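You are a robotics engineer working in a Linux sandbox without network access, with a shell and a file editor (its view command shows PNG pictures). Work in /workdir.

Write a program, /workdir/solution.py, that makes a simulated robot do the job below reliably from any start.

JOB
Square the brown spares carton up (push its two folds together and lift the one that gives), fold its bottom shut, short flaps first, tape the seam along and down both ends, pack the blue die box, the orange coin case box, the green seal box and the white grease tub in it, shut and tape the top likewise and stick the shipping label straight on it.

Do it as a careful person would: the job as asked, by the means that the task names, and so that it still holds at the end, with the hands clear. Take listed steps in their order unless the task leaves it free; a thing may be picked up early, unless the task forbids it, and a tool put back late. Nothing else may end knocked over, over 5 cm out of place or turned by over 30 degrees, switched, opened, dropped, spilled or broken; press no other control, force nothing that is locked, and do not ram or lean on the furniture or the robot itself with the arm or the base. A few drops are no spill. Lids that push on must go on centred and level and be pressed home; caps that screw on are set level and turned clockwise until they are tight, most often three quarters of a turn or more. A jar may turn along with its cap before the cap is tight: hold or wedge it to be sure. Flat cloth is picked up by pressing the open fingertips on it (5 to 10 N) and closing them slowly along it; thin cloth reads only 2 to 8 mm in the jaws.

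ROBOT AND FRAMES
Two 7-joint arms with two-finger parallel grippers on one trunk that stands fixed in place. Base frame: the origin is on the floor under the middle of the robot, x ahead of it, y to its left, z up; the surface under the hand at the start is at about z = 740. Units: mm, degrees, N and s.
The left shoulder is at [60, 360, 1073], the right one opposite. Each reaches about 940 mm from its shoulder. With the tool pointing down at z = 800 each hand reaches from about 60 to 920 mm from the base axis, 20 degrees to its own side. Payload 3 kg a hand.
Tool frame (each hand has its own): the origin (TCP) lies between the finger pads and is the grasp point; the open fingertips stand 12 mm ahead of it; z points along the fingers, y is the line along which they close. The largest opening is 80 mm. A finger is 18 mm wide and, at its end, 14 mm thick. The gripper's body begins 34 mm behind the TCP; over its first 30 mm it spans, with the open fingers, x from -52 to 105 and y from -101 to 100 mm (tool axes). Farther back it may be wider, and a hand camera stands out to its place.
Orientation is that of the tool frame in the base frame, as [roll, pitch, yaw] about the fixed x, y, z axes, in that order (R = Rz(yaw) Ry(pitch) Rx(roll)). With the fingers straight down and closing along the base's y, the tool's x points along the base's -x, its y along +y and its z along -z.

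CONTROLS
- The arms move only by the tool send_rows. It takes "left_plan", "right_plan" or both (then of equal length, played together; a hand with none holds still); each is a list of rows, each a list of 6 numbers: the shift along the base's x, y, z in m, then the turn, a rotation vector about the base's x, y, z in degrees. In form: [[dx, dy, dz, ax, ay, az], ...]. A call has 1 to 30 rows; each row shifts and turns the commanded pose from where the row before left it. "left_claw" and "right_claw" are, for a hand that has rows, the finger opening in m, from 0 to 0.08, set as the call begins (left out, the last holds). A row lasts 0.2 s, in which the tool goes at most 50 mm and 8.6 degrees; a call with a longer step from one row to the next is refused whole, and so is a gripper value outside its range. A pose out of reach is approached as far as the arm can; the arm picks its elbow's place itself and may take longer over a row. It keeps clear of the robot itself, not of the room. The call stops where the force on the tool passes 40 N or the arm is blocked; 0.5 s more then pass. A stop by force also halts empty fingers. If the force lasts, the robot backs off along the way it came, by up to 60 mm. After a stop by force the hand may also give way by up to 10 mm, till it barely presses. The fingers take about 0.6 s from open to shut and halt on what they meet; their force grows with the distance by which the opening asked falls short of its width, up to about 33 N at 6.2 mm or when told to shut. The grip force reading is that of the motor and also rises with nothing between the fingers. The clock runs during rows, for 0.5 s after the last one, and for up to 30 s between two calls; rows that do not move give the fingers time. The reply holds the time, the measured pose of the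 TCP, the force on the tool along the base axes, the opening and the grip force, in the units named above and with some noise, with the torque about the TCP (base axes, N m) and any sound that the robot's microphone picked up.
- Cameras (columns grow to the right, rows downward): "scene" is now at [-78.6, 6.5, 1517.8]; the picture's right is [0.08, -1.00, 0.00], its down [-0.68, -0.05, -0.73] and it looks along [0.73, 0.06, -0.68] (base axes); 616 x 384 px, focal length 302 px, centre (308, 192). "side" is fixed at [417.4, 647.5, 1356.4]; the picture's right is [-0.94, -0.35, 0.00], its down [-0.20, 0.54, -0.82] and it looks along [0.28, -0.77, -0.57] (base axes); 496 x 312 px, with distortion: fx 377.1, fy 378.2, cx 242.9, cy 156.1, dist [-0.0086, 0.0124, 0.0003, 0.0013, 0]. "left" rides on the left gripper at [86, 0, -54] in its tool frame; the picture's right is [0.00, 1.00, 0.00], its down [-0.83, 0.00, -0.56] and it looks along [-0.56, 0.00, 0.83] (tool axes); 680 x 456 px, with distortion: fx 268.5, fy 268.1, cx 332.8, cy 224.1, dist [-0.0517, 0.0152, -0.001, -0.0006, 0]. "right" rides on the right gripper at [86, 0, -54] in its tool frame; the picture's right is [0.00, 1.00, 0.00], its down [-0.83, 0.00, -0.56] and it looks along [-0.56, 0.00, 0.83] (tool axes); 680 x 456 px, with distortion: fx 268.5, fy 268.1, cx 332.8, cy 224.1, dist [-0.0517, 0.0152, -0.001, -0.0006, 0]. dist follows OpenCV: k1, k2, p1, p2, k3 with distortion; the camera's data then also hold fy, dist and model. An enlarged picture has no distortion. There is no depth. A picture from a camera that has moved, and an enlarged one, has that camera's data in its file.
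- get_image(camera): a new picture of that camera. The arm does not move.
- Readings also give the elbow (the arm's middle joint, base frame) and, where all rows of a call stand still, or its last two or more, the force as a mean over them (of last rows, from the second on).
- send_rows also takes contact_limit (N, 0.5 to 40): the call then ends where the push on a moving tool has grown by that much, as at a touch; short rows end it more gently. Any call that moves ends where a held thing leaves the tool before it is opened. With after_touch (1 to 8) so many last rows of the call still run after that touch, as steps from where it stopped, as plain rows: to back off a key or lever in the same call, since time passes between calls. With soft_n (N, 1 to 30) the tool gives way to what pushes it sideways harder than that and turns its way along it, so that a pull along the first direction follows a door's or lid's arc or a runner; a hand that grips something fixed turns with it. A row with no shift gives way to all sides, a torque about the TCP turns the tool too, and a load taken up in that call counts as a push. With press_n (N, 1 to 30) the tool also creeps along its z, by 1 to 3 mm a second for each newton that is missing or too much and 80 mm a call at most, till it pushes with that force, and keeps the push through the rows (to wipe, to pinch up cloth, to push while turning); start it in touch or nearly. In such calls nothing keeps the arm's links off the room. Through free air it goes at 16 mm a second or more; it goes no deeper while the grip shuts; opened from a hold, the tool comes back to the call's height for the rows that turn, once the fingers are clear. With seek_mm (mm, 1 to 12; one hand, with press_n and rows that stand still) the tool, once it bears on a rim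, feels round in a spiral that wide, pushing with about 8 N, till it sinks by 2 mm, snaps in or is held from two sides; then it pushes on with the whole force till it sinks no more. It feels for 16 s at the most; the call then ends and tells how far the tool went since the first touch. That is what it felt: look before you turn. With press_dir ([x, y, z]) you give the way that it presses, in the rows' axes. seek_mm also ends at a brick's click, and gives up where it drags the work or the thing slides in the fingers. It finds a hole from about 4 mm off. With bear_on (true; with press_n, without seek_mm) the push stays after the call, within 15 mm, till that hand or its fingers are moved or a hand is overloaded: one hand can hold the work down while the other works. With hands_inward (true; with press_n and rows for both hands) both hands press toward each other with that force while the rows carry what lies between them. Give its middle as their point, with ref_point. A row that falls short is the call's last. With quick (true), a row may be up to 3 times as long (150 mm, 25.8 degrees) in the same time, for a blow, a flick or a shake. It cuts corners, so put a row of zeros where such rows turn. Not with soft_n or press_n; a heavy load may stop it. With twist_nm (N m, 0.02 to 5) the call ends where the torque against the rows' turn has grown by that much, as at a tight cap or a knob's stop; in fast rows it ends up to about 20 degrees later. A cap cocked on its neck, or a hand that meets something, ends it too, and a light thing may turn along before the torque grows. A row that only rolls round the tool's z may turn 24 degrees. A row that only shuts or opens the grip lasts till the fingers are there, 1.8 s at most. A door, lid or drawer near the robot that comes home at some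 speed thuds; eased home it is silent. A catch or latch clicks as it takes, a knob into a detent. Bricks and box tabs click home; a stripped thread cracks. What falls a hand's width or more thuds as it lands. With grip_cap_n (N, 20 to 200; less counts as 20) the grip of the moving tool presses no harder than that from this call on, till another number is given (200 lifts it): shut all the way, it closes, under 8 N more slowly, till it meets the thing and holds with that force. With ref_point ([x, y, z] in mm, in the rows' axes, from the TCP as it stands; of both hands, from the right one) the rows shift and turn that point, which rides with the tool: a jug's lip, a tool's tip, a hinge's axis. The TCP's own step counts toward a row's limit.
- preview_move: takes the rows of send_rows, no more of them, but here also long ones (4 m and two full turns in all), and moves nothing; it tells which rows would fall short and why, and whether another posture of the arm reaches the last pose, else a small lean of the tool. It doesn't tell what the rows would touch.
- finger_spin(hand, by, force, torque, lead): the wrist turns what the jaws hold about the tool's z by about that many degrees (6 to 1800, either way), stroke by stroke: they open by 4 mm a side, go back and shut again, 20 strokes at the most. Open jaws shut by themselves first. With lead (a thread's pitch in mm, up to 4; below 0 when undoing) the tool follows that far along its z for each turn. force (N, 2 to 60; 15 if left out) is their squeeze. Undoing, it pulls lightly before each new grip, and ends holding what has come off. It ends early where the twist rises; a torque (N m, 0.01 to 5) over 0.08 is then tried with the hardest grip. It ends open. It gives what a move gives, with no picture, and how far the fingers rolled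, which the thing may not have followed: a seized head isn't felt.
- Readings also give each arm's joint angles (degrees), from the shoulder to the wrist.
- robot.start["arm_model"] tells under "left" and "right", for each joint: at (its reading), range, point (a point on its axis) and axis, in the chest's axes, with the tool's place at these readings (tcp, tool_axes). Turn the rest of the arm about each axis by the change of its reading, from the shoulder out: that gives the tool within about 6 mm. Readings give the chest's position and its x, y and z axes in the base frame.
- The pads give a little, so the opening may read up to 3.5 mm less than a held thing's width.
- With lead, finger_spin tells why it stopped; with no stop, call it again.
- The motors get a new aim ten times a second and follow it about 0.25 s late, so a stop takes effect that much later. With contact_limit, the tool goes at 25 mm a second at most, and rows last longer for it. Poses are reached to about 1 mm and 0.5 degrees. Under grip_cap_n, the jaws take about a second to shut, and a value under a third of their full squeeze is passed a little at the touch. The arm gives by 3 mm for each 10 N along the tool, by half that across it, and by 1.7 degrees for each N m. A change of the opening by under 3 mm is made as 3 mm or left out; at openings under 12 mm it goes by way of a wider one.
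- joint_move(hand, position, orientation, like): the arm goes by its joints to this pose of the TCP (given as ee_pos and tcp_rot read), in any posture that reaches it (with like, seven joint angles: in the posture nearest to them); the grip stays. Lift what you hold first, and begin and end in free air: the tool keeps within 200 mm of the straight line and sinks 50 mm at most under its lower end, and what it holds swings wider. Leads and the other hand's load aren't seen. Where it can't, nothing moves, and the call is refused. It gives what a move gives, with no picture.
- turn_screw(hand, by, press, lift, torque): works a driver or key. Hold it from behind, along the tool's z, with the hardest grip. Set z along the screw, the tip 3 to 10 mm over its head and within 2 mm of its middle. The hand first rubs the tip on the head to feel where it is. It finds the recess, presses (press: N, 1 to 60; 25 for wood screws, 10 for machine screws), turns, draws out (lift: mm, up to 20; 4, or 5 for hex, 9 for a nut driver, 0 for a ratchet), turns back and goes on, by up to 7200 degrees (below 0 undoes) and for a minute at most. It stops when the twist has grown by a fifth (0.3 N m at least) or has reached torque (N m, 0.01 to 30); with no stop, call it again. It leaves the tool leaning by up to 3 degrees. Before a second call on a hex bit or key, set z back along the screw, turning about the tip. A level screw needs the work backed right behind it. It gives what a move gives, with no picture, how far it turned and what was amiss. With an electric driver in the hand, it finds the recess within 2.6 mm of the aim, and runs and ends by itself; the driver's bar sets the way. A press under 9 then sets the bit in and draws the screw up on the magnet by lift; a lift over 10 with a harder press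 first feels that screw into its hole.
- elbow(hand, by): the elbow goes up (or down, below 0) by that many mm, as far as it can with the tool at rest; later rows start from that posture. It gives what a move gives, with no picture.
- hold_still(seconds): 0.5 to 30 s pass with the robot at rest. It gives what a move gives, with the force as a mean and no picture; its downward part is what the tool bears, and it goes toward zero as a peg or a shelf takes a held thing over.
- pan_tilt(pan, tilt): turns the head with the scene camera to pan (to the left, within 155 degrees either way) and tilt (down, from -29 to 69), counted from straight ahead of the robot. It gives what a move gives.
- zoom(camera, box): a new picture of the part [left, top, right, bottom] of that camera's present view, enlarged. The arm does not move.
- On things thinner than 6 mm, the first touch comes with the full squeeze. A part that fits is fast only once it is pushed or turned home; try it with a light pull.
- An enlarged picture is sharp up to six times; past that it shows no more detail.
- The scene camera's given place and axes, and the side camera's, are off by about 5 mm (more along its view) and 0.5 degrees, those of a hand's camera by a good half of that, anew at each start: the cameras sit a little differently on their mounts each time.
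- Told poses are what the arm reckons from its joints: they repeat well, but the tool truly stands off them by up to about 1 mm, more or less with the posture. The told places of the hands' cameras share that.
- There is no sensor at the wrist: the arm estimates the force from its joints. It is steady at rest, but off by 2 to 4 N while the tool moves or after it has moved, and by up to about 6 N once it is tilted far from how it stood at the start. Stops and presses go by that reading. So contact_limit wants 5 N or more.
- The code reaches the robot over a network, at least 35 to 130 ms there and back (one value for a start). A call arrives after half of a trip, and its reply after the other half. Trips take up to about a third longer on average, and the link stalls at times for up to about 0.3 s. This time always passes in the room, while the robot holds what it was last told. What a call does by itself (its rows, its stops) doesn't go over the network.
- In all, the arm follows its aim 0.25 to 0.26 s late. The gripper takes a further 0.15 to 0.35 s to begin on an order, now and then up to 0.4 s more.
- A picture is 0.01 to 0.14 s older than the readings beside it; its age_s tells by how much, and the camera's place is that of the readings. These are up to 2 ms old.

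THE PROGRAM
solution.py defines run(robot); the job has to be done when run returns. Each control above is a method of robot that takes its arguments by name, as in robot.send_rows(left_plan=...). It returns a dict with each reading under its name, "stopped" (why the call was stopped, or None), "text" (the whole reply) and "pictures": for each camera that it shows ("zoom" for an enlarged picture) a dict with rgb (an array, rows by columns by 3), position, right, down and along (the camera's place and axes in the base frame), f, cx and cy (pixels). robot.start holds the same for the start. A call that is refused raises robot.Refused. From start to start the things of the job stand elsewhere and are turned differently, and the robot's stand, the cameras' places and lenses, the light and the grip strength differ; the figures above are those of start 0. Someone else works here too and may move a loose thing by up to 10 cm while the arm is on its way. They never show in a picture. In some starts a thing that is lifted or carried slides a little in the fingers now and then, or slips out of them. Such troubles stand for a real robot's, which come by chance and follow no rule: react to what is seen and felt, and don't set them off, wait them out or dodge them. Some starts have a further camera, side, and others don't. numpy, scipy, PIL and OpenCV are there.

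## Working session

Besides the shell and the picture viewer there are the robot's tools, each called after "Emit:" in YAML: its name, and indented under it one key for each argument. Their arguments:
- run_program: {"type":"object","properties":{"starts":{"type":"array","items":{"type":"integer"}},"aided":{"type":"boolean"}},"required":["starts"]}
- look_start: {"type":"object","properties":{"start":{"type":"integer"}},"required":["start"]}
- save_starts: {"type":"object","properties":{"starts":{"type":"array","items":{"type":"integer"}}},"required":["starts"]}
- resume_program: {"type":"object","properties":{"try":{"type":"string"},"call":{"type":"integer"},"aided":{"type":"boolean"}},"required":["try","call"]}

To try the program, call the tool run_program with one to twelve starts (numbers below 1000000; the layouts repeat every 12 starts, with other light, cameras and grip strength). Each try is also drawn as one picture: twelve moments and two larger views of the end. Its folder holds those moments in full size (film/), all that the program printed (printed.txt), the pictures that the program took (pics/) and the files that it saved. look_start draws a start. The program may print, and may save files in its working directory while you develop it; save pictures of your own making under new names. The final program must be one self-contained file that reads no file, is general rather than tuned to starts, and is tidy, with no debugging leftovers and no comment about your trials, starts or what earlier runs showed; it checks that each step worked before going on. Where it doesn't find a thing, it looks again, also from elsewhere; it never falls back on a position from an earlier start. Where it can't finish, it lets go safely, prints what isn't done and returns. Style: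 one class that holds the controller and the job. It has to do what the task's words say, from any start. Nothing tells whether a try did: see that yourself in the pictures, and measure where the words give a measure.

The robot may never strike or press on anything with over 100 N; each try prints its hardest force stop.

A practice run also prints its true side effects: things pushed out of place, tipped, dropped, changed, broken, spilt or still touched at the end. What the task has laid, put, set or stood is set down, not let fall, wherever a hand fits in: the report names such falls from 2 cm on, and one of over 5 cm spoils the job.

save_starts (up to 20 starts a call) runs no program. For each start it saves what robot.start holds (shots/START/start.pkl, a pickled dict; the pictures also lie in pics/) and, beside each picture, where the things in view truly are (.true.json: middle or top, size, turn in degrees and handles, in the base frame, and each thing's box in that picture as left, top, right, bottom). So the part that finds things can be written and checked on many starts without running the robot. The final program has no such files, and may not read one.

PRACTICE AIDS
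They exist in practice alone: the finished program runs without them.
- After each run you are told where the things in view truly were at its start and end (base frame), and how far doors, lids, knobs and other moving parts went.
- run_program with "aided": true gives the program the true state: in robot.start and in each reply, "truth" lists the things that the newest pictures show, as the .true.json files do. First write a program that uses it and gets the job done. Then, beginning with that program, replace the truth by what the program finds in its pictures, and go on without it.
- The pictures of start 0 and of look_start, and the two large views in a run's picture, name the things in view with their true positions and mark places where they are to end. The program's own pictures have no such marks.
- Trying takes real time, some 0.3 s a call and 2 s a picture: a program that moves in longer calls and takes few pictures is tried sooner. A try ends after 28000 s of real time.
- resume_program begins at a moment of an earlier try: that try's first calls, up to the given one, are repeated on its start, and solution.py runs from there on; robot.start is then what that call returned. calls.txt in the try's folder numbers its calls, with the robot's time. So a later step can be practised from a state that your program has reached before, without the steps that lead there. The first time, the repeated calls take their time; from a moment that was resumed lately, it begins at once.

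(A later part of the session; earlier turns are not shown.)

View /tmp/all.png

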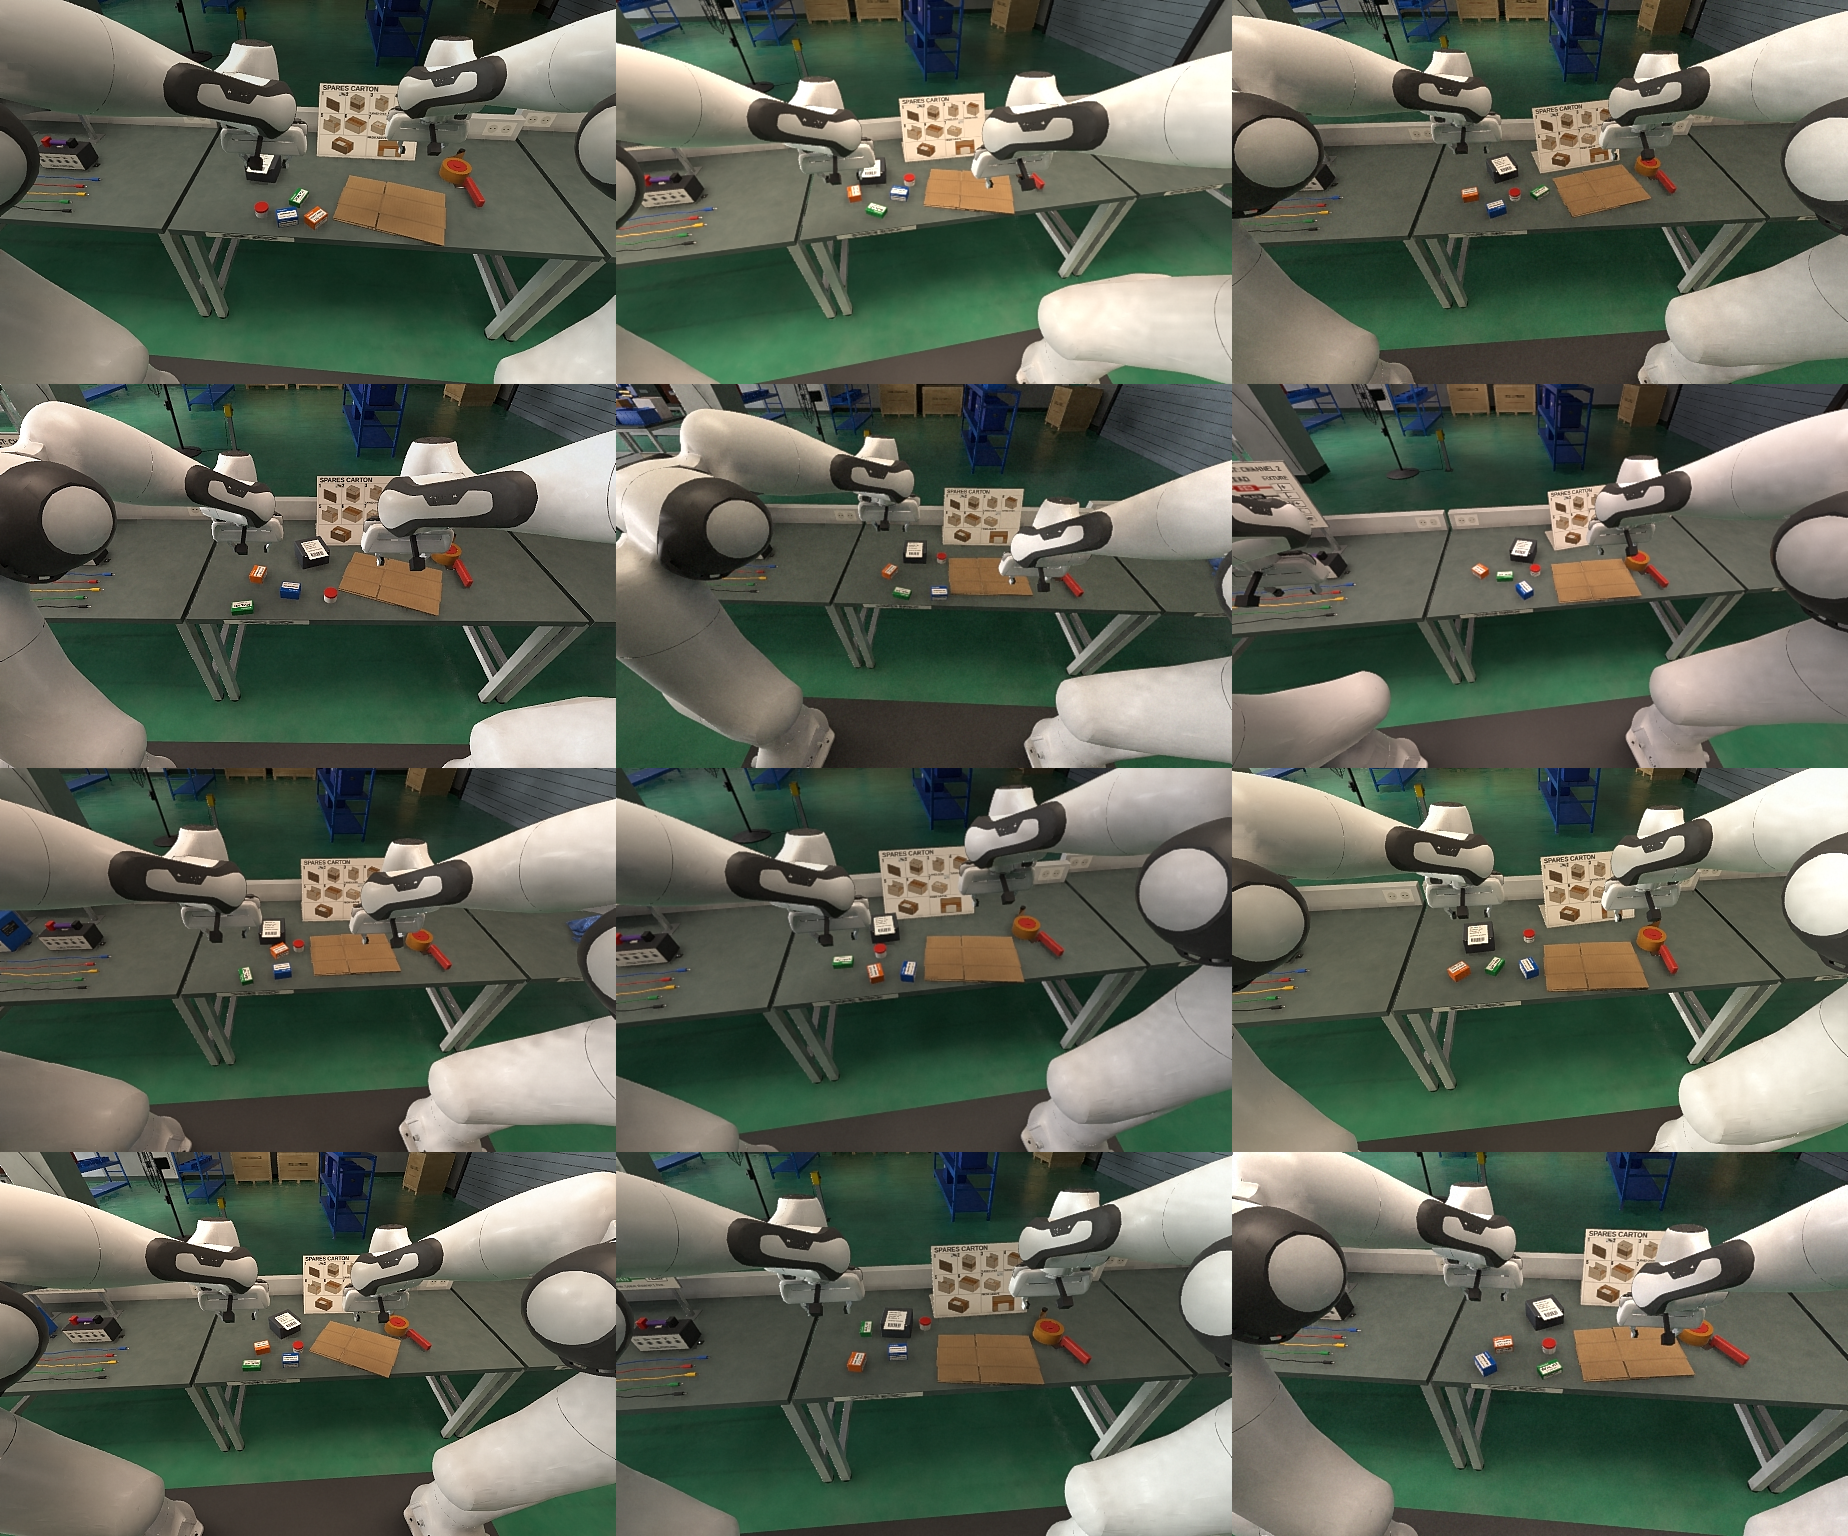

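```bash
mkdir -p /workdir/dev; cd /workdir/dev; cat > base0.py <<'E'
import numpy as np, cv2, json, os, sys, time
from scipy.spatial.transform import Rotation as Rot
from PIL import Image
np.set_printoptions(precision=1,suppress=True,linewidth=200)
def unit(v):
    v=np.asarray(v,float); return v/np.linalg.norm(v)
def frame(z,x=None,y=None):
    z=unit(z)
    if x is not None:
        x=np.asarray(x,float); x=unit(x-z*(x@z)); y=np.cross(z,x)
    else:
        y=np.asarray(y,float); y=unit(y-z*(y@z)); x=np.cross(y,z)
    return np.column_stack([x,y,z])
def rot(axis,deg): return Rot.from_rotvec(unit(axis)*np.radians(deg)).as_matrix()
DOWN=frame([0,0,-1],x=[-1,0,0])
class B:
    def __init__(s,robot):
        s.r=robot; s.last=robot.start; s.cmd={h:s.pose(h) for h in('left','right')}; s.T={}
        s.take(robot.start)
    def take(s,d):
        if 'left_ee_pos' in d: s.last=d
        t=d.get('truth')
        if t:
            if isinstance(t,dict): t=t.get('things',t)
            for x in t: s.T[x['name']]=x
        return d
    def pose(s,h):
        return np.array(s.last[h+'_ee_pos'],float),Rot.from_euler('xyz',s.last[h+'_tcp_rot'],degrees=True).as_matrix()
    def go(s,h,p=None,R=None,step=45,dstep=8,**kw):
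        p0,R0=s.cmd[h]
        p=p0 if p is None else np.array(p,float); R=R0 if R is None else R
        rv=Rot.from_matrix(R@R0.T).as_rotvec(degrees=True)
        n=max(1,int(np.ceil(max(np.linalg.norm(p-p0)/step,np.linalg.norm(rv)/dstep))))
        rows=[list((p-p0)/n/1000)+list(rv/n)]*n
        for i in range(0,n,30):
            d=s.take(s.r.send_rows(**{h+'_plan':rows[i:i+30]},**kw))
            if d['stopped']: print('STOP',d['stopped']); break
        s.cmd[h]=(p,R)
        print(h,p,'->',d[h+'_ee_pos'],d[h+'_tcp_rot'],d[h+'_ft_force'],list(d.get('pictures',{})))
        if d['stopped'] or np.linalg.norm(s.pose(h)[0]-p)>5: s.cmd[h]=s.pose(h); print(d['text'])
        return d
    def pic(s,c):
        return s.take(s.r.get_image(camera=c))['pictures'][c]
    def zoom(s,c,box):
        return s.take(s.r.zoom(camera=c,box=box))['pictures']['zoom']
def proj(c,P):
    q=np.atleast_2d(P)-c['position']; x=q@c['right']/(q@c['along']); y=q@c['down']/(q@c['along'])
    if c.get('dist') is not None:
        k1,k2,p1,p2,k3=c['dist']; r2=x*x+y*y; f=1+k1*r2+k2*r2*r2+k3*r2**3
        x,y=x*f+2*p1*x*y+p2*(r2+2*x*x),y*f+p1*(r2+2*y*y)+2*p2*x*y
    return np.stack([c['f']*x+c['cx'],c.get('fy',c['f'])*y+c['cy']],-1)
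E
cat > e1.py <<'E'
def run(robot):
    print(os.getcwd(), os.listdir('.'), dir(robot))
    b=B(robot)
    print(robot.start.get('truth'))
    d=b.go('right',[650,-520,1000],DOWN)
    print(d['text']); print(d.keys())
    b.pic('right')
    print(json.dumps(b.T.get('red tape gun')))
    z=b.zoom('scene',[310,75,425,165]); print({k:(v if k!='rgb' else v.shape) for k,v in z.items()})
    # board
    b.go('right',[780,-260,1060],rot([0,1,0],-25)@DOWN)
    b.pic('right')
    b.go('right',[780,-260,1060],rot([0,1,0],-10)@DOWN)
    b.pic('right')
    b.zoom('right',[200,100,480,300])
    b.go('right',[780,-580,900],DOWN)
    b.pic('right')
    b.go('left',[800,260,930],DOWN)
    b.pic('left')
    b.pic('side')
    print(json.dumps(b.T,indent=0).replace('\n',' '))
E
cat base0.py e1.py > ../solution.py
```

```text
(no output)
```

Emit:
run_program:
  starts: [0]
  aided: true

```text
start 0: the program ran to its end; ended at 10 s after 13 calls; force stops 0; side effects: none; picture: runs/002_start0/film.png
truly, at the start (base frame, mm): brown spares carton middle [731.0, -161.0, 742.0], turned -105.0 degrees; blue die box middle [618.0, 131.0, 760.0], turned -73.0 degrees; brown spares carton inside top [688.0, -149.0, 818.0], turned -105.0 degrees; orange coin case box middle [624.0, 32.0, 757.0], turned -41.0 degrees; green seal box middle [724.0, 100.0, 752.0], turned -23.0 degrees; white grease tub middle [645.0, 223.0, 759.0], turned 169.0 degrees; shipping label middle [839.0, 260.0, 815.0], turned -95.0 degrees; brown spares carton back bottom flap middle [607.0, -283.0, 751.0], turned to 0.0 degrees (shut 90.0, open 0.0); brown spares carton back wall middle [693.0, -306.0, 751.0], turned to 178.0 degrees (shut 90.0, open 0.0); brown spares carton right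 bottom flap middle [602.0, -318.0, 744.0], turned to -0.0 degrees (shut 90.0, open 0.0); brown spares carton front bottom flap middle [645.0, -138.0, 742.0], turned to 0.0 degrees (shut 90.0, open 0.0); brown spares carton left bottom flap middle [658.0, -105.0, 748.0], turned to 0.0 degrees (shut 90.0, open 0.0); brown spares carton left wall middle [740.0, -127.0, 748.0], turned to 2.0 degrees (shut 90.0, open 0.0); brown spares carton back top flap middle [779.0, -328.0, 751.0], turned to 0.0 degrees (shut 90.0, open 0.0); brown spares carton front top flap middle [817.0, -183.0, 742.0], turned to 0.0 degrees (shut 90.0, open 0.0); brown spares carton left top flap middle [822.0, -148.0, 748.0], turned to 0.0 degrees (shut 90.0, open 0.0)
truly, at the end (base frame, mm): brown spares carton middle [731.0, -161.0, 742.0], turned -105.0 degrees; blue die box middle [618.0, 131.0, 760.0], turned -73.0 degrees; brown spares carton inside top [688.0, -149.0, 818.0], turned -105.0 degrees; orange coin case box middle [624.0, 32.0, 757.0], turned -41.0 degrees; green seal box middle [724.0, 100.0, 752.0], turned -23.0 degrees; white grease tub middle [645.0, 223.0, 759.0], turned 169.0 degrees; shipping label middle [839.0, 260.0, 815.0], turned -95.0 degrees; label feeder middle [865.0, 257.0, 777.0], turned -95.0 degrees; red tape gun middle [876.0, -517.0, 769.0], turned 4.0 degrees; brown spares carton right top flap middle [766.0, -361.0, 744.0], turned to -0.0 degrees (shut 90.0, open 0.0); brown spares carton back top flap middle [779.0, -328.0, 751.0], turned to 0.0 degrees (shut 90.0, open 0.0); brown spares carton right wall middle [684.0, -340.0, 744.0], turned to 2.0 degrees (shut 90.0, open 0.0); brown spares carton back wall middle [693.0, -306.0, 751.0], turned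 to 178.0 degrees (shut 90.0, open 0.0); brown spares carton back bottom flap middle [607.0, -283.0, 751.0], turned to 0.0 degrees (shut 90.0, open 0.0); brown spares carton front top flap middle [817.0, -183.0, 742.0], turned to 0.0 degrees (shut 90.0, open 0.0); brown spares carton left wall middle [740.0, -127.0, 748.0], turned to 2.0 degrees (shut 90.0, open 0.0)
truly, parts that move: brown spares carton back bottom flap turns from 90 (shut) to 0 (open) degrees: 0 at the start, 0 to 0 on the way, 0 at the end; brown spares carton back wall turns from 90 (shut) to 0 (open) degrees: 178 at the start, 178 to 178 on the way, 178 at the end; brown spares carton right bottom flap turns from 90 (shut) to 0 (open) degrees: -0 at the start, -0 to -0 on the way, -0 at the end; brown spares carton front bottom flap turns from 90 (shut) to 0 (open) degrees: 0 at the start, 0 to 0 on the way, 0 at the end; brown spares carton left bottom flap turns from 90 (shut) to 0 (open) degrees: 0 at the start, 0 to 0 on the way, 0 at the end; brown spares carton left wall turns from 90 (shut) to 0 (open) degrees: 2 at the start, 2 to 2 on the way, 2 at the end; brown spares carton back top flap turns from 90 (shut) to 0 (open) degrees: 0 at the start, 0 to 0 on the way, 0 at the end; brown spares carton front top flap turns from 90 (shut) to 0 (open) degrees: 0 at the start, 0 to 0 on the way, 0 at the end
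 "centre": [ 645.0, -138.0, 742.0 ], "handles": [ [ 625.0, -96.0, 742.0 ] ], "moves": "turns", "axis": [ 0.25, 0.97, 0.0 ], "pivot": [ 682.0, -148.0, 742.0 ], "now": 0.0, "shut_open": [ 90.0, 0.0 ] }, "brown spares carton left bottom flap": { "name": "brown spares carton left bottom flap", "centre": [ 658.0, -105.0, 748.0 ], "handles": [ [ 623.0, -121.0, 749.0 ] ], "moves": "turns", "axis": [ -0.25, -0.97, 0.03 ], "pivot": [ 695.0, -115.0, 748.0 ], "now": 0.0, "shut_open": [ 90.0, 0.0 ] }, "brown spares carton left wall": { "name": "brown spares carton left wall", "centre": [ 740.0, -127.0, 748.0 ], "moves": "turns", "axis": [ -0.97, 0.25, 0.0 ], "pivot": [ 721.0, -199.0, 749.0 ], "now": 2.0, "shut_open": [ 90.0, 0.0 ] }, "brown spares carton back top flap": { "name": "brown spares carton back top flap", "centre": [ 779.0, -328.0, 751.0 ], "handles": [ [ 807.0, -336.0, 751.0 ] ], "moves": "turns", "axis": [ 0.25, 0.97, 0.0 ], "pivot": [ 742.0, -318.0, 751.0 ], "now": 0.0, "shut_open": [ 90.0, 0.0 ] }, "brown spares carton front top flap": { "name": "brown spares carton front top flap", "centre": [ 817.0, -183.0, 742.0 ], "handles": [ [ 846.0, -191.0, 742.0 ] ], "moves": "turns", "axis": [ -0.25, -0.97, 0.0 ], "pivot": [ 780.0, -173.0, 742.0 ], "now": 0.0, "shut_open": [ 90.0, 0.0 ] }, "brown spares carton left top flap": { "name": "brown spares carton left top flap", "centre": [ 822.0, -148.0, 748.0 ], "handles": [ [ 851.0, -156.0, 748.0 ] ], "moves": "turns", "axis": [ 0.25, 0.97, -0.03 ], "pivot": [ 785.0, -139.0, 748.0 ], "now": 0.0, "shut_open": [ 90.0, 0.0 ] }, "red tape gun": { "name": "red tape gun", "centre": [ 876.0, -517.0, 769.0 ], "size": [ 307.0, 125.0, 58.0 ], "yaw": 4.0, "tilt": 0, "foot_top_z": [ 740.0, 798.0 ], "handles": [ [ 784.0, -541.0, 769.0 ] ] },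 "brown spares carton right wall": { "name": "brown spares carton right wall", "centre": [ 684.0, -340.0, 744.0 ], "moves": "turns", "axis": [ -0.97, 0.25, 0.0 ], "pivot": [ 703.0, -267.0, 743.0 ], "now": 2.0, "shut_open": [ 90.0, 0.0 ] }, "brown spares carton right top flap": { "name": "brown spares carton right top flap", "centre": [ 766.0, -361.0, 744.0 ], "handles": [ [ 795.0, -369.0, 744.0 ] ], "moves": "turns", "axis": [ -0.25, -0.97, 0.03 ], "pivot": [ 729.0, -351.0, 744.0 ], "now": -0.0, "shut_open": [ 90.0, 0.0 ] }, "label feeder": { "name": "label feeder", "centre": [ 865.0, 257.0, 777.0 ], "size": [ 120.0, 118.0, 75.0 ], "yaw": -95.0, "tilt": 0, "foot_top_z": [ 740.0, 815.0 ] } }
```

```bash
cd /workdir; ls -R runs | head -80; head -c 6000 runs/002_start0/printed.txt; cat runs/002_start0/calls.txt
```

```text
runs:
002_start0

runs/002_start0:
calls.txt
film
film.png
pics
printed.txt
solution.py

runs/002_start0/film:
00_0s.png
01_0s.png
02_0s.png
03_5s.png
04_5s.png
05_5s.png
06_5s.png
07_5s.png
08_5s.png
09_10s.png
10_10s.png
11_10s.png

runs/002_start0/pics:
000_left.json
000_left.png
000_right.json
000_right.png
000_scene.json
000_scene.png
000_side.json
000_side.png
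002_right.json
002_right.png
003_zoom.json
003_zoom.png
005_right.json
005_right.png
008_right.json
008_right.png
009_zoom.json
009_zoom.png
011_right.json
011_right.png
013_left.json
013_left.png
014_side.json
014_side.png
/workdir/runs/002_start0 ['.link', 'solution.py', 'printed.txt', 'pics'] ['Refused', '__class__', '__delattr__', '__dict__', '__dir__', '__doc__', '__eq__', '__firstlineno__', '__format__', '__ge__', '__getattr__', '__getattribute__', '__getstate__', '__gt__', '__hash__', '__init__', '__init_subclass__', '__le__', '__lt__', '__module__', '__ne__', '__new__', '__reduce__', '__reduce_ex__', '__repr__', '__setattr__', '__sizeof__', '__static_attributes__', '__str__', '__subclasshook__', '__weakref__', '_answer', '_n', 'start']
[{'name': 'brown spares carton', 'centre': [731.0, -161.0, 742.0], 'size': [220.0, 101.0, 4.0], 'yaw': -105.0, 'tilt': 0, 'foot_top_z': [740.0, 743.0]}, {'name': 'blue die box', 'centre': [618.0, 131.0, 760.0], 'size': [70.0, 50.0, 40.0], 'yaw': -73.0, 'tilt': 0, 'foot_top_z': [740.0, 780.0]}, {'name': 'brown spares carton inside', 'top': [688.0, -149.0, 818.0], 'size': [208.0, 138.0], 'yaw': -105.0}, {'name': 'orange coin case box', 'centre': [624.0, 32.0, 757.0], 'size': [65.0, 50.0, 35.0], 'yaw': -41.0, 'tilt': 0, 'foot_top_z': [740.0, 775.0]}, {'name': 'green seal box', 'centre': [724.0, 100.0, 752.0], 'size': [75.0, 45.0, 25.0], 'yaw': -23.0, 'tilt': 0, 'foot_top_z': [740.0, 765.0]}, {'name': 'white grease tub', 'centre': [645.0, 223.0, 759.0], 'size': [48.0, 48.0, 38.0], 'yaw': 169.0, 'tilt': 0, 'foot_top_z': [740.0, 778.0]}, {'name': 'shipping label', 'centre': [839.0, 260.0, 815.0], 'size': [76.0, 114.0, 0.0], 'yaw': -95.0, 'tilt': 0, 'foot_top_z': [814.0, 816.0]}, {'name': 'brown spares carton back bottom flap', 'centre':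 [607.0, -283.0, 751.0], 'handles': [[569.0, -310.0, 751.0]], 'moves': 'turns', 'axis': [-0.25, -0.97, 0.0], 'pivot': [644.0, -293.0, 751.0], 'now': 0.0, 'shut_open': [90.0, 0.0]}, {'name': 'brown spares carton back wall', 'centre': [693.0, -306.0, 751.0], 'moves': 'turns', 'axis': [-0.97, 0.25, 0.0], 'pivot': [665.0, -412.0, 749.0], 'now': 178.0, 'shut_open': [90.0, 0.0]}, {'name': 'brown spares carton right bottom flap', 'centre': [602.0, -318.0, 744.0], 'handles': [[579.0, -287.0, 744.0]], 'moves': 'turns', 'axis': [0.25, 0.97, -0.03], 'pivot': [639.0, -328.0, 744.0], 'now': -0.0, 'shut_open': [90.0, 0.0]}, {'name': 'brown spares carton front bottom flap', 'centre': [645.0, -138.0, 742.0], 'handles': [[625.0, -96.0, 742.0]], 'moves': 'turns', 'axis': [0.25, 0.97, 0.0], 'pivot': [682.0, -148.0, 742.0], 'now': 0.0, 'shut_open': [90.0, 0.0]}, {'name': 'brown spares carton left bottom flap', 'centre': [658.0, -105.0, 748.0], 'handles': [[623.0, -121.0, 749.0]], 'moves': 'turns', 'axis': [-0.25, -0.97, 0.03], 'pivot': [695.0, -115.0, 748.0], 'now': 0.0, 'shut_open': [90.0, 0.0]}, {'name': 'brown spares carton left wall', 'centre': [740.0, -127.0, 748.0], 'moves': 'turns', 'axis': [-0.97, 0.25, 0.0], 'pivot': [721.0, -199.0, 749.0], 'now': 2.0, 'shut_open': [90.0, 0.0]}, {'name': 'brown spares carton back top flap', 'centre': [779.0, -328.0, 751.0], 'handles': [[807.0, -336.0, 751.0]], 'moves': 'turns', 'axis': [0.25, 0.97, 0.0], 'pivot': [742.0, -318.0, 751.0], 'now': 0.0, 'shut_open': [90.0, 0.0]}, {'name': 'brown spares carton front top flap', 'centre': [817.0, -183.0, 742.0], 'handles': [[846.0, -191.0, 742.0]], 'moves': 'turns', 'axis': [-0.25, -0.97, 0.0], 'pivot': [780.0, -173.0, 742.0], 'now': 0.0, 'shut_open': [90.0, 0.0]}, {'name': 'brown spares carton left top flap',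 'centre': [822.0, -148.0, 748.0], 'handles': [[851.0, -156.0, 748.0]], 'moves': 'turns', 'axis': [0.25, 0.97, -0.03], 'pivot': [785.0, -139.0, 748.0], 'now': 0.0, 'shut_open': [90.0, 0.0]}]
right [ 650. -520. 1000.] -> [650.4, -519.6, 1000.1] [179.8, 0.0, -179.9] [-0.7, 3.2, 1.0] []
time: 2.0
left_ee_pos: [525.7, 156.7, 1060.2]
left_tcp_rot: [180.0, 0.0, 180.0]
left_ft_force: [-0.3, 1.7, 2.2]
left_moment: [-0.28, 0.05, -0.1]
left_grip_width: 80.0
left_grasp_force: 0.1
left_joint angles: [18.7, -6.0, 4.8, 127.2, 0.5, 58.8, 23.2]
left_elbow: [104.0, 338.0, 1396.0]
right_ee_pos: [650.4, -519.6, 1000.1]
right_tcp_rot: [179.8, 0.0, -179.9]
right_ft_force: [-0.7, 3.2, 1.0]
right_moment: [-0.31, -0.03, 0.07]
right_grip_width: 80.0
right_grasp_force: 0.0
right_joint angles: [-9.4, 15.0, -6.2, 109.6, 2.1, 55.5, -16.6]
right_elbow: [217.1, -395.0, 1357.1]
right joints allow a turn about the tool's z of: [140.0, -200.0]
chest position: [-0.2, 0.2, 1072.9]
chest axes: [[1.0, -0.0001, 0.0], [0.0001, 1.0, -0.0002], [0.0, 0.0002, 1.0]]
head pan, tilt: [4.4, 42.8]
dict_keys(['stopped', 'text', 'time', 'left_ee_pos', 'left_tcp_rot', 'left_ft_force', 'left_moment', 'left_grip_width', 'left_grasp_force', 'left_joint angles', 'left_elbow', 'right_ee_pos', 'right_tcp_rot', 'right_ft_force', 'right_moment', 'right_grip_width', 'right_grasp_force', 'right_joint angles', 'right_elbow', "right joints allow a turn about the tool's z of", 'chest position', 'chest axes', 'head pan, tilt', 'truth', 'pictures'])
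{"name": "red tape gun", "centre": [876.0, -517.0, 769.0], "size": [307.0, 125.0, 58.0], "yaw": 4.0, "tilt": 0, "foot_top_z": [740.0, 798.0], "handles": [[784.0, -541.0, 769.0]]}
{'position': array([ -78.6,    6.4, 1517.8]), 'right': array([ 0.1, -1. ,  0. ]), 'down': array([-0.7, -0.1, -0.7]), 'along': array([ 0.7,  0.1, -0.7]), 'f': 1290.3, 'cx': 54.1, 'cy': 499.2, 'age_s': 0.042, 'rgb': (384, 616, 3)}
right [ 780. -260. 1060.] -> [780.9, -259.9, 1060.5] [-179.9, 24.8, 179.8] [-0.2, 0.4, -1.6] []
right [ 780. -260. 1060.] -> [780.4, -259.8, 1060.5] [-180.0, 10.2, 180.0] [0.3, 1.5, -0.6] []
right [ 780. -580.  900.] -> [780.9, -580.4, 901.2] [179.9, 0.1, -179.8] [0.8, 1.8, 0.2] []
left [800. 260. 930.] -> [800.1, 260.2, 929.8] [179.9, -0.2, 180.0] [-1.2, 0.3, 0.5] []
{ "brown spares carton": { "name": "brown spares carton", "centre": [ 731.0, -161.0, 742.0 ], "size": [ 220.0, 101.0, 4.0 ], "yaw": -105.0, "tilt": 0, "foot_top_z": [ 740.0, 743.0 ] }, "blue die box": { "name": "blue die box", "centre": [ 618.0, 131.0, 760.0 ], "size": [ 70.0, 50.0, 40.0 ], "yaw": -73.0, "tilt": 0, "foot_top_z": 1 2.0 s send_rows
2 2.0 s get_image
3 2.1 s zoom
4 4.0 s send_rows
5 4.1 s get_image
6 5.0 s send_rows
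7 5.1 s get_image
8 5.1 s zoom
9 7.3 s send_rows
10 7.3 s get_image
11 9.6 s send_rows
12 9.7 s get_image
13 9.7 s get_image
```

View /workdir/runs/002_start0/film.png

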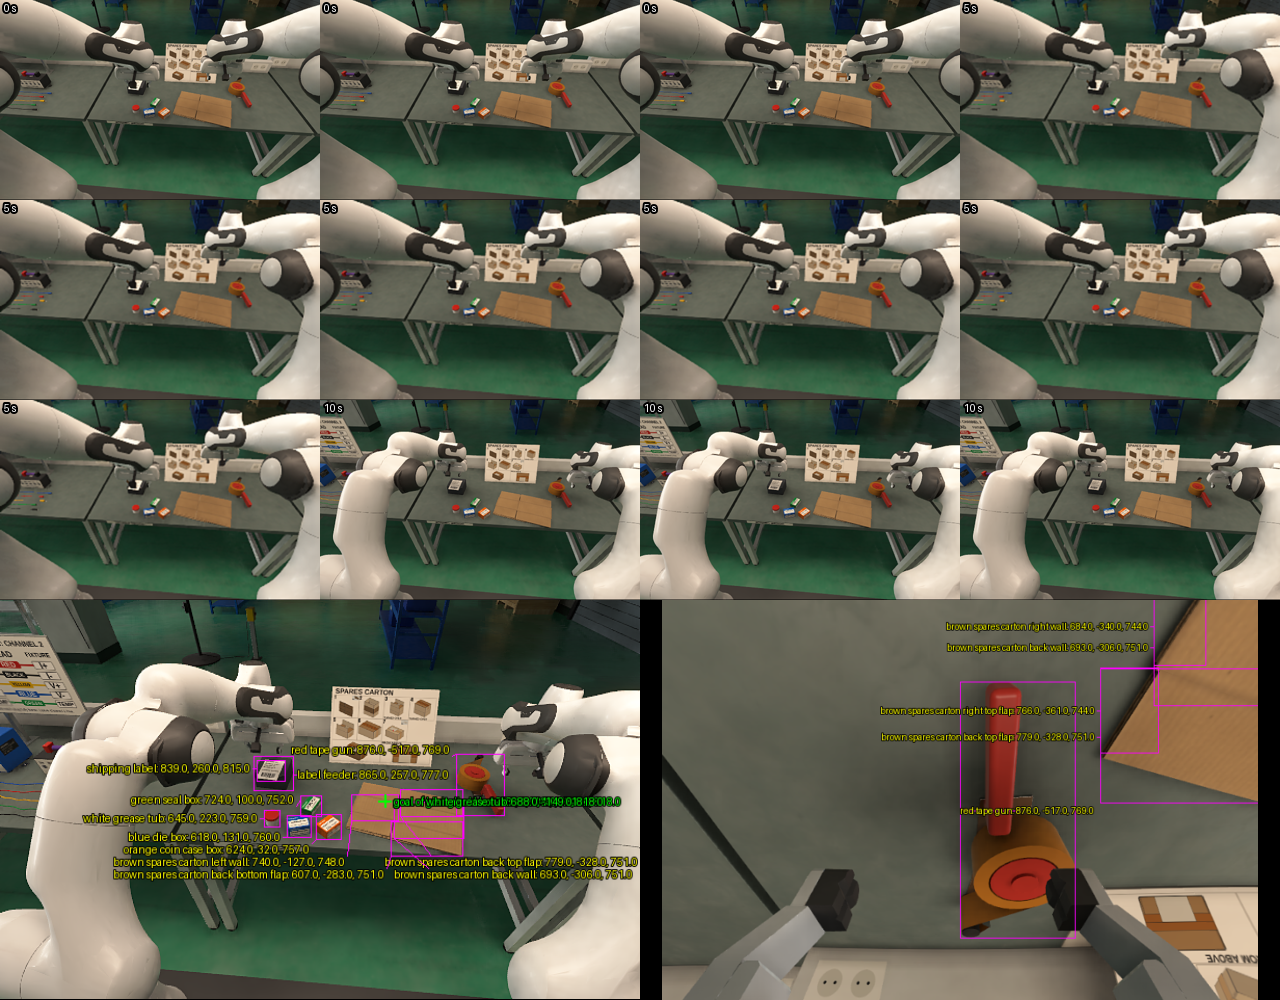

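```bash
cd /workdir/dev; cat > mont.py <<'E'
import sys
from PIL import Image, ImageDraw
out=sys.argv[1]; cols=int(sys.argv[2]); sc=float(sys.argv[3]); fs=sys.argv[4:]
ims=[]
for f in fs:
    r=f.endswith(':r'); f=f[:-2] if r else f
    m=Image.open(f).convert('RGB')
    if r: m=m.rotate(180)
    m=m.resize((int(m.width*sc),int(m.height*sc)),Image.LANCZOS); ImageDraw.Draw(m).text((3,3),f.split('/')[-1],fill=(255,255,0)); ims.append(m)
w=max(m.width for m in ims);h=max(m.height for m in ims)
W=Image.new('RGB',(w*cols,h*((len(ims)+cols-1)//cols)))
for i,m in enumerate(ims): W.paste(m,((i%cols)*w,(i//cols)*h))
W.save(out)
E
P=../runs/002_start0/pics; python3 mont.py /tmp/m.png 2 1.2 $P/002_right.png:r $P/003_zoom.png $P/005_right.png:r $P/008_right.png:r $P/011_right.png:r $P/013_left.png:r
```

```text
(no output)
```

View /tmp/m.png

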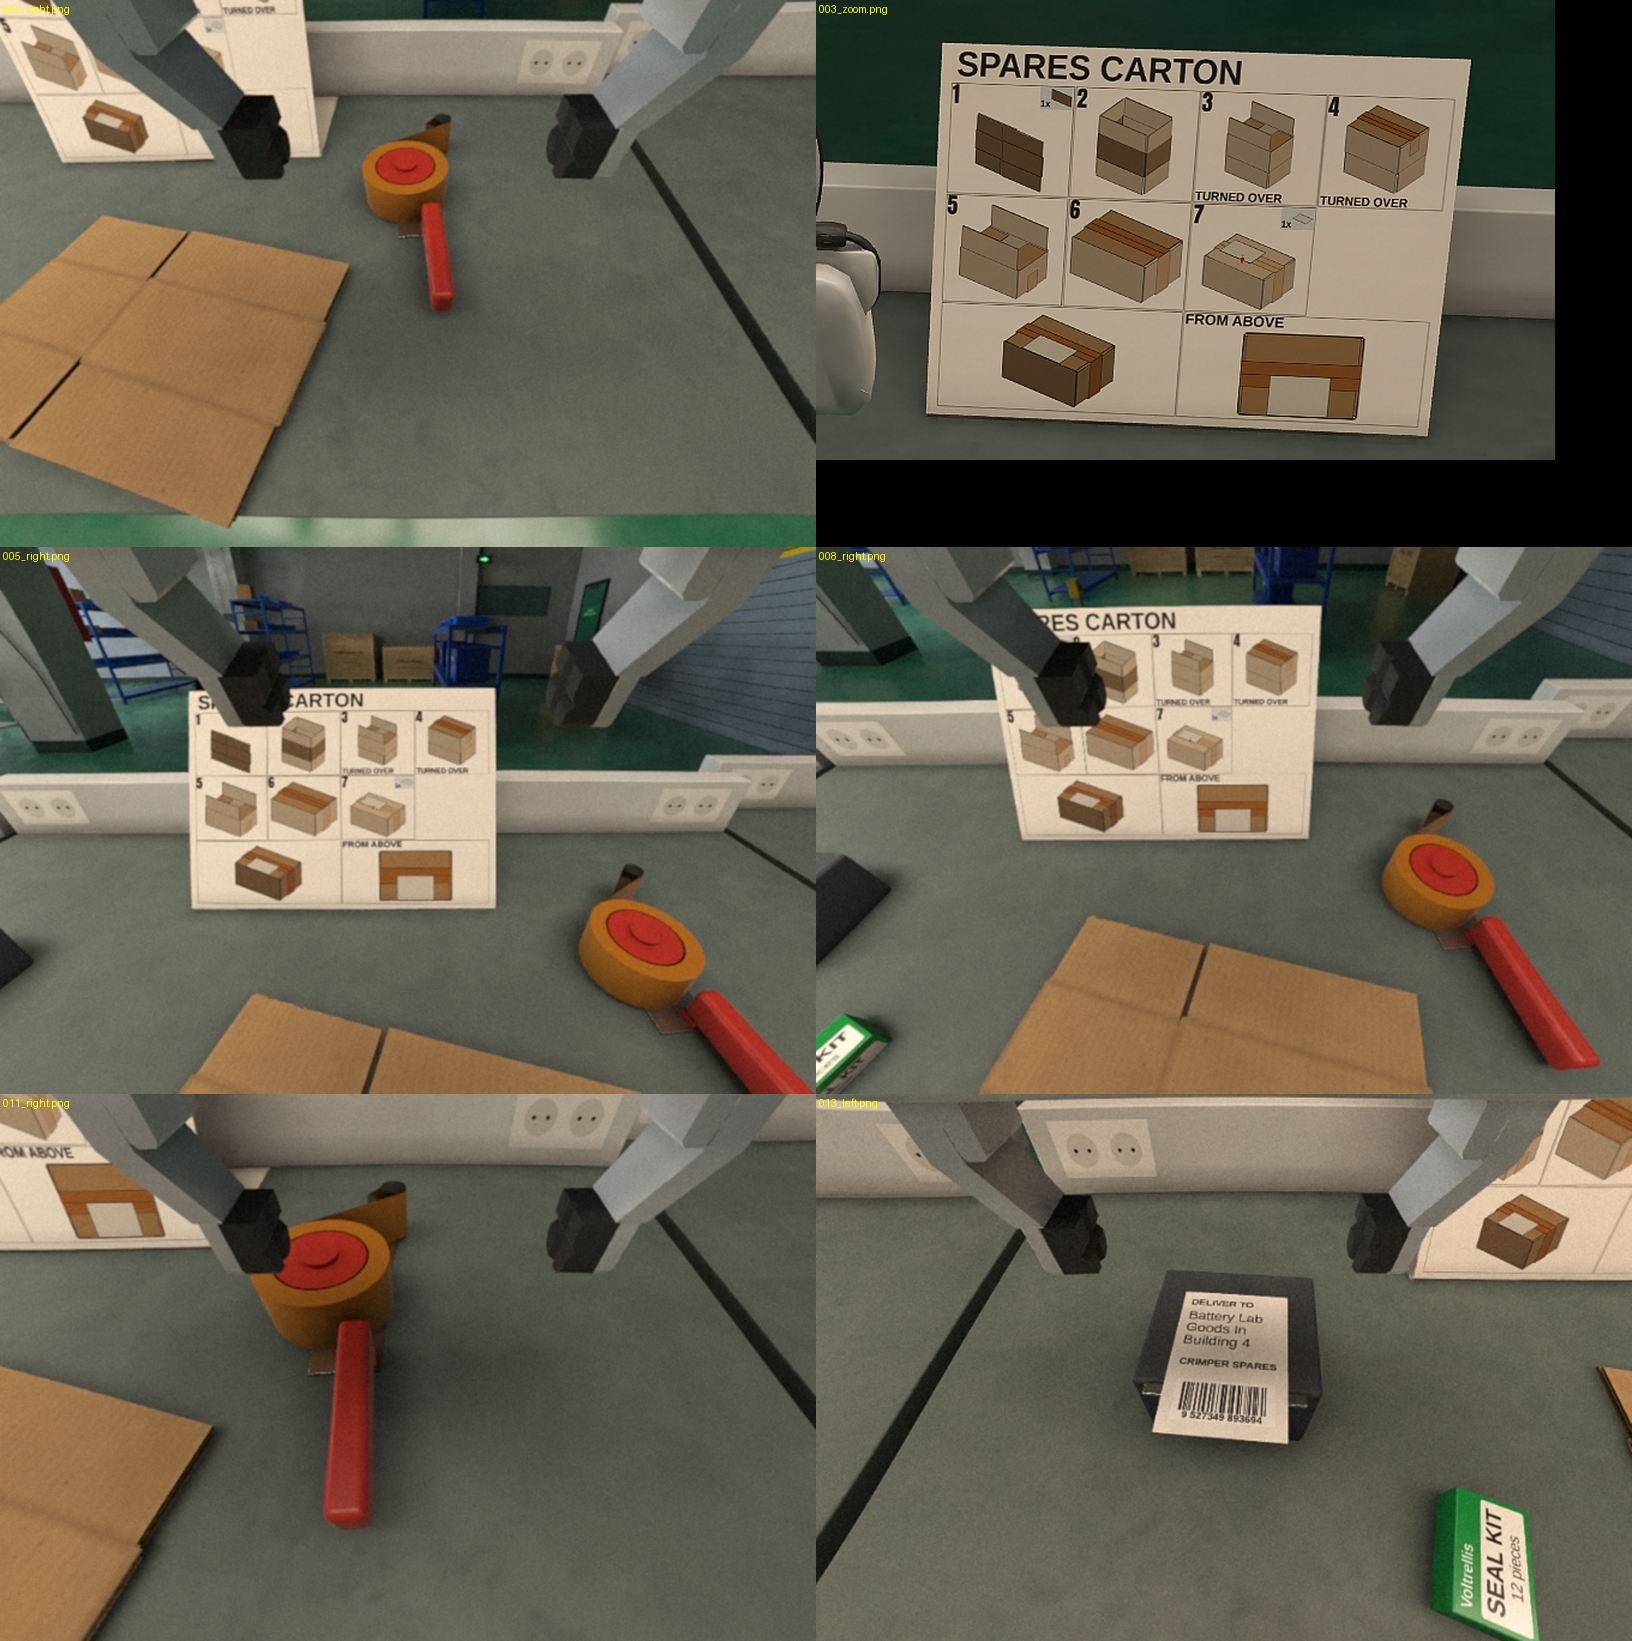

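```bash
cd /workdir/dev; cat >> base0.py <<'E'
def zoom_at(b,c,P,half):
    if c in('left','right'):
        p,R=b.pose(c); cam=dict(b.r.start['pictures'][c]); cam['position']=p+R@[86,0,-54]; cam['right']=R@[0,1,0]; cam['down']=R@[-.828,0,-.561]; cam['along']=R@[-.561,0,.828]
    else: cam=b.r.start['pictures'][c]
    u,v=proj(cam,np.array(P,float))[0]; H,W=cam['rgb'].shape[:2]; hh=half*H/W
    u=np.clip(u,half,W-half); v=np.clip(v,hh,H-hh)
    return b.zoom(c,[int(u-half),int(v-hh),int(u+half),int(v+hh)])
E
cat > e1.py <<'E'
def run(robot):
    b=B(robot)
    b.go('right',[650,-520,1000],DOWN)
    b.zoom('scene',[322,88,372,119]);b.zoom('scene',[362,88,412,119]);b.zoom('scene',[320,110,370,141]);b.zoom('scene',[358,110,408,141]);b.zoom('scene',[318,130,368,161]);b.zoom('scene',[362,130,412,161])
    b.go('right',[850,-517,950],rot([0,1,0],30)@DOWN)
    b.pic('right')
    b.go('right',[930,-517,950],rot([0,1,0],5)@DOWN)
    b.pic('right')
    b.go('right',[870,-500,900],rot([0,0,1],90)@DOWN)
    b.pic('right'); zoom_at(b,'right',[970,-520,770],120)
    b.go('right',[870,-600,830],rot([0,0,1],90)@rot([0,1,0],-20)@DOWN)
    b.pic('right');zoom_at(b,'right',[970,-520,770],120)
    b.go('right',[870,-600,950],rot([0,0,1],45)@DOWN)
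    b.go('right',[870,-450,950],rot([0,0,1],-45)@DOWN)
    b.go('right',[870,-450,900],rot([0,0,1],-90)@DOWN)
    b.pic('right');zoom_at(b,'right',[970,-520,770],120)
E
cat base0.py e1.py > ../solution.py
```

```text
(no output)
```

Emit:
run_program:
  starts: [0]
  aided: true

```text
start 0: the program ran to its end; ended at 13 s after 22 calls; force stops 0; side effects: none; picture: runs/003_start0/film.png
truly, at the start (base frame, mm): brown spares carton middle [731.0, -161.0, 742.0], turned -105.0 degrees; blue die box middle [618.0, 131.0, 760.0], turned -73.0 degrees; brown spares carton inside top [688.0, -149.0, 818.0], turned -105.0 degrees; orange coin case box middle [624.0, 32.0, 757.0], turned -41.0 degrees; green seal box middle [724.0, 100.0, 752.0], turned -23.0 degrees; white grease tub middle [645.0, 223.0, 759.0], turned 169.0 degrees; shipping label middle [839.0, 260.0, 815.0], turned -95.0 degrees; brown spares carton back bottom flap middle [607.0, -283.0, 751.0], turned to 0.0 degrees (shut 90.0, open 0.0); brown spares carton back wall middle [693.0, -306.0, 751.0], turned to 178.0 degrees (shut 90.0, open 0.0); brown spares carton right bottom flap middle [602.0, -318.0, 744.0], turned to -0.0 degrees (shut 90.0, open 0.0); brown spares carton front bottom flap middle [645.0, -138.0, 742.0], turned to 0.0 degrees (shut 90.0, open 0.0); brown spares carton left bottom flap middle [658.0, -105.0, 748.0], turned to 0.0 degrees (shut 90.0, open 0.0); brown spares carton left wall middle [740.0, -127.0, 748.0], turned to 2.0 degrees (shut 90.0, open 0.0); brown spares carton back top flap middle [779.0, -328.0, 751.0], turned to 0.0 degrees (shut 90.0, open 0.0); brown spares carton front top flap middle [817.0, -183.0, 742.0],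 turned to 0.0 degrees (shut 90.0, open 0.0); brown spares carton left top flap middle [822.0, -148.0, 748.0], turned to 0.0 degrees (shut 90.0, open 0.0)
truly, at the end (base frame, mm): brown spares carton middle [731.0, -161.0, 742.0], turned -105.0 degrees; blue die box middle [618.0, 131.0, 760.0], turned -73.0 degrees; brown spares carton inside top [688.0, -149.0, 818.0], turned -105.0 degrees; orange coin case box middle [624.0, 32.0, 757.0], turned -41.0 degrees; green seal box middle [724.0, 100.0, 752.0], turned -23.0 degrees; white grease tub middle [645.0, 223.0, 759.0], turned 169.0 degrees; shipping label middle [839.0, 260.0, 815.0], turned -95.0 degrees; red tape gun middle [876.0, -517.0, 769.0], turned 4.0 degrees; brown spares carton back top flap middle [779.0, -328.0, 751.0], turned to 0.0 degrees (shut 90.0, open 0.0); brown spares carton back wall middle [693.0, -306.0, 751.0], turned to 178.0 degrees (shut 90.0, open 0.0); brown spares carton front top flap middle [817.0, -183.0, 742.0], turned to 0.0 degrees (shut 90.0, open 0.0); brown spares carton right bottom flap middle [602.0, -318.0, 744.0], turned to -0.0 degrees (shut 90.0, open 0.0); brown spares carton back bottom flap middle [607.0, -283.0, 751.0], turned to 0.0 degrees (shut 90.0, open 0.0); brown spares carton left top flap middle [822.0, -148.0, 748.0], turned to 0.0 degrees (shut 90.0, open 0.0); brown spares carton left wall middle [740.0, -127.0, 748.0], turned to 2.0 degrees (shut 90.0, open 0.0); carton leaflet middle [1098.0, -158.0, 873.0], turned -90.0 degrees
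truly, parts that move: brown spares carton back bottom flap turns from 90 (shut) to 0 (open) degrees: 0 at the start, 0 to 0 on the way, 0 at the end; brown spares carton back wall turns from 90 (shut) to 0 (open) degrees: 178 at the start, 178 to 178 on the way, 178 at the end; brown spares carton right bottom flap turns from 90 (shut) to 0 (open) degrees: -0 at the start, -0 to -0 on the way, -0 at the end; brown spares carton front bottom flap turns from 90 (shut) to 0 (open) degrees: 0 at the start, 0 to 0 on the way, 0 at the end; brown spares carton left bottom flap turns from 90 (shut) to 0 (open) degrees: 0 at the start, 0 to 0 on the way, 0 at the end; brown spares carton left wall turns from 90 (shut) to 0 (open) degrees: 2 at the start, 2 to 2 on the way, 2 at the end; brown spares carton back top flap turns from 90 (shut) to 0 (open) degrees: 0 at the start, 0 to 0 on the way, 0 at the end; brown spares carton front top flap turns from 90 (shut) to 0 (open) degrees: 0 at the start, 0 to 0 on the way, 0 at the end
right_moment: [-0.43, -0.11, 0.03]
right_grip_width: 80.0
right_grasp_force: 0.1
right_joint angles: [-12.4, 70.7, -1.2, 26.8, 0.7, 88.8, -61.1]
right_elbow: [378.0, -430.9, 1099.0]
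right hand out of reach, approached as far as the arm can: row 1 (row 1: the arm is stretched; short by 29.0 mm and 2.0 degrees)
right joints allow a turn about the tool's z of: [180.0, -150.0]
chest position: [-0.1, 0.0, 1072.9]
chest axes: [[1.0, 0.0, 0.0], [0.0, 1.0, 0.0], [0.0, 0.0, 1.0]]
head pan, tilt: [4.4, 42.8]
right [ 870. -450.  950.] -> [832.2, -512.4, 923.4] [176.6, -3.2, -155.3] [-0.3, 0.9, 0.0] []
time: 10.2
left_ee_pos: [525.6, 156.8, 1060.1]
left_tcp_rot: [179.9, 0.0, 180.0]
left_ft_force: [-1.1, -0.7, 0.4]
left_moment: [0.06, -0.06, -0.11]
left_grip_width: 80.0
left_grasp_force: 0.0
left_joint angles: [18.7, -6.0, 4.8, 127.2, 0.5, 58.8, 23.2]
left_elbow: [104.0, 338.0, 1396.0]
right_ee_pos: [832.2, -512.4, 923.4]
right_tcp_rot: [176.6, -3.2, -155.3]
right_ft_force: [-0.3, 0.9, 0.0]
right_moment: [-0.12, -0.12, 0.06]
right_grip_width: 80.0
right_grasp_force: 0.1
right_joint angles: [-11.5, 67.9, 0.3, 31.0, 0.6, 85.7, -36.1]
right_elbow: [377.1, -424.0, 1115.0]
right hand out of reach, approached as far as the arm can: row 4 (row 4: the arm is stretched; short by 9.0 mm and 8.0 degrees)
right joints allow a turn about the tool's z of: [160.0, -170.0]
chest position: [-0.1, 0.0, 1072.9]
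chest axes: [[1.0, 0.0001, 0.0], [-0.0001, 1.0, 0.0], [0.0, 0.0, 1.0]]
head pan, tilt: [4.4, 42.8]
right [ 870. -450.  900.] -> [856.7, -467.9, 906.4] [179.4, -1.5, 124.2] [-0.2, 0.6, -1.7] []
time: 12.9
left_ee_pos: [525.6, 156.8, 1060.1]
left_tcp_rot: [179.9, 0.0, 180.0]
left_ft_force: [-0.6, 1.3, 1.6]
left_moment: [-0.24, -0.12, -0.17]
left_grip_width: 80.0
left_grasp_force: 0.1
left_joint angles: [18.7, -6.0, 4.8, 127.2, 0.5, 58.8, 23.2]
left_elbow: [104.0, 338.0, 1396.0]
right_ee_pos: [856.7, -467.9, 906.4]
right_tcp_rot: [179.4, -1.5, 124.2]
right_ft_force: [-0.2, 0.6, -1.7]
right_moment: [-0.41, 0.02, -0.07]
right_grip_width: 80.0
right_grasp_force: 0.0
right_joint angles: [-7.8, 70.8, -0.9, 29.2, 2.4, 80.6, 47.3]
right_elbow: [382.0, -406.0, 1099.1]
right hand out of reach, approached as far as the arm can: row 11 (row 11: the arm is stretched; short by 4.0 mm and 4.0 degrees)
right joints allow a turn about the tool's z of: [70.0, -260.0]
chest position: [-0.1, 0.1, 1072.9]
chest axes: [[1.0, 0.0, 0.0], [0.0, 1.0, -0.0001], [0.0, 0.0001, 1.0]]
head pan, tilt: [4.4, 42.8]
```

```bash
cd /workdir/dev; P=../runs/003_start0/pics; ls $P/*.png; python3 mont.py /tmp/m.png 2 1.2 $(ls $P/*zoom.png | head -6); python3 mont.py /tmp/m2.png 3 0.9 $(ls $P/*.png | tail -8)
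```

```text
../runs/003_start0/pics/000_left.png
../runs/003_start0/pics/000_right.png
../runs/003_start0/pics/000_scene.png
../runs/003_start0/pics/000_side.png
../runs/003_start0/pics/002_zoom.png
../runs/003_start0/pics/003_zoom.png
../runs/003_start0/pics/004_zoom.png
../runs/003_start0/pics/005_zoom.png
../runs/003_start0/pics/006_zoom.png
../runs/003_start0/pics/007_zoom.png
../runs/003_start0/pics/009_right.png
../runs/003_start0/pics/012_right.png
../runs/003_start0/pics/014_right.png
../runs/003_start0/pics/015_zoom.png
../runs/003_start0/pics/017_right.png
../runs/003_start0/pics/018_zoom.png
../runs/003_start0/pics/023_right.png
../runs/003_start0/pics/024_zoom.png
```

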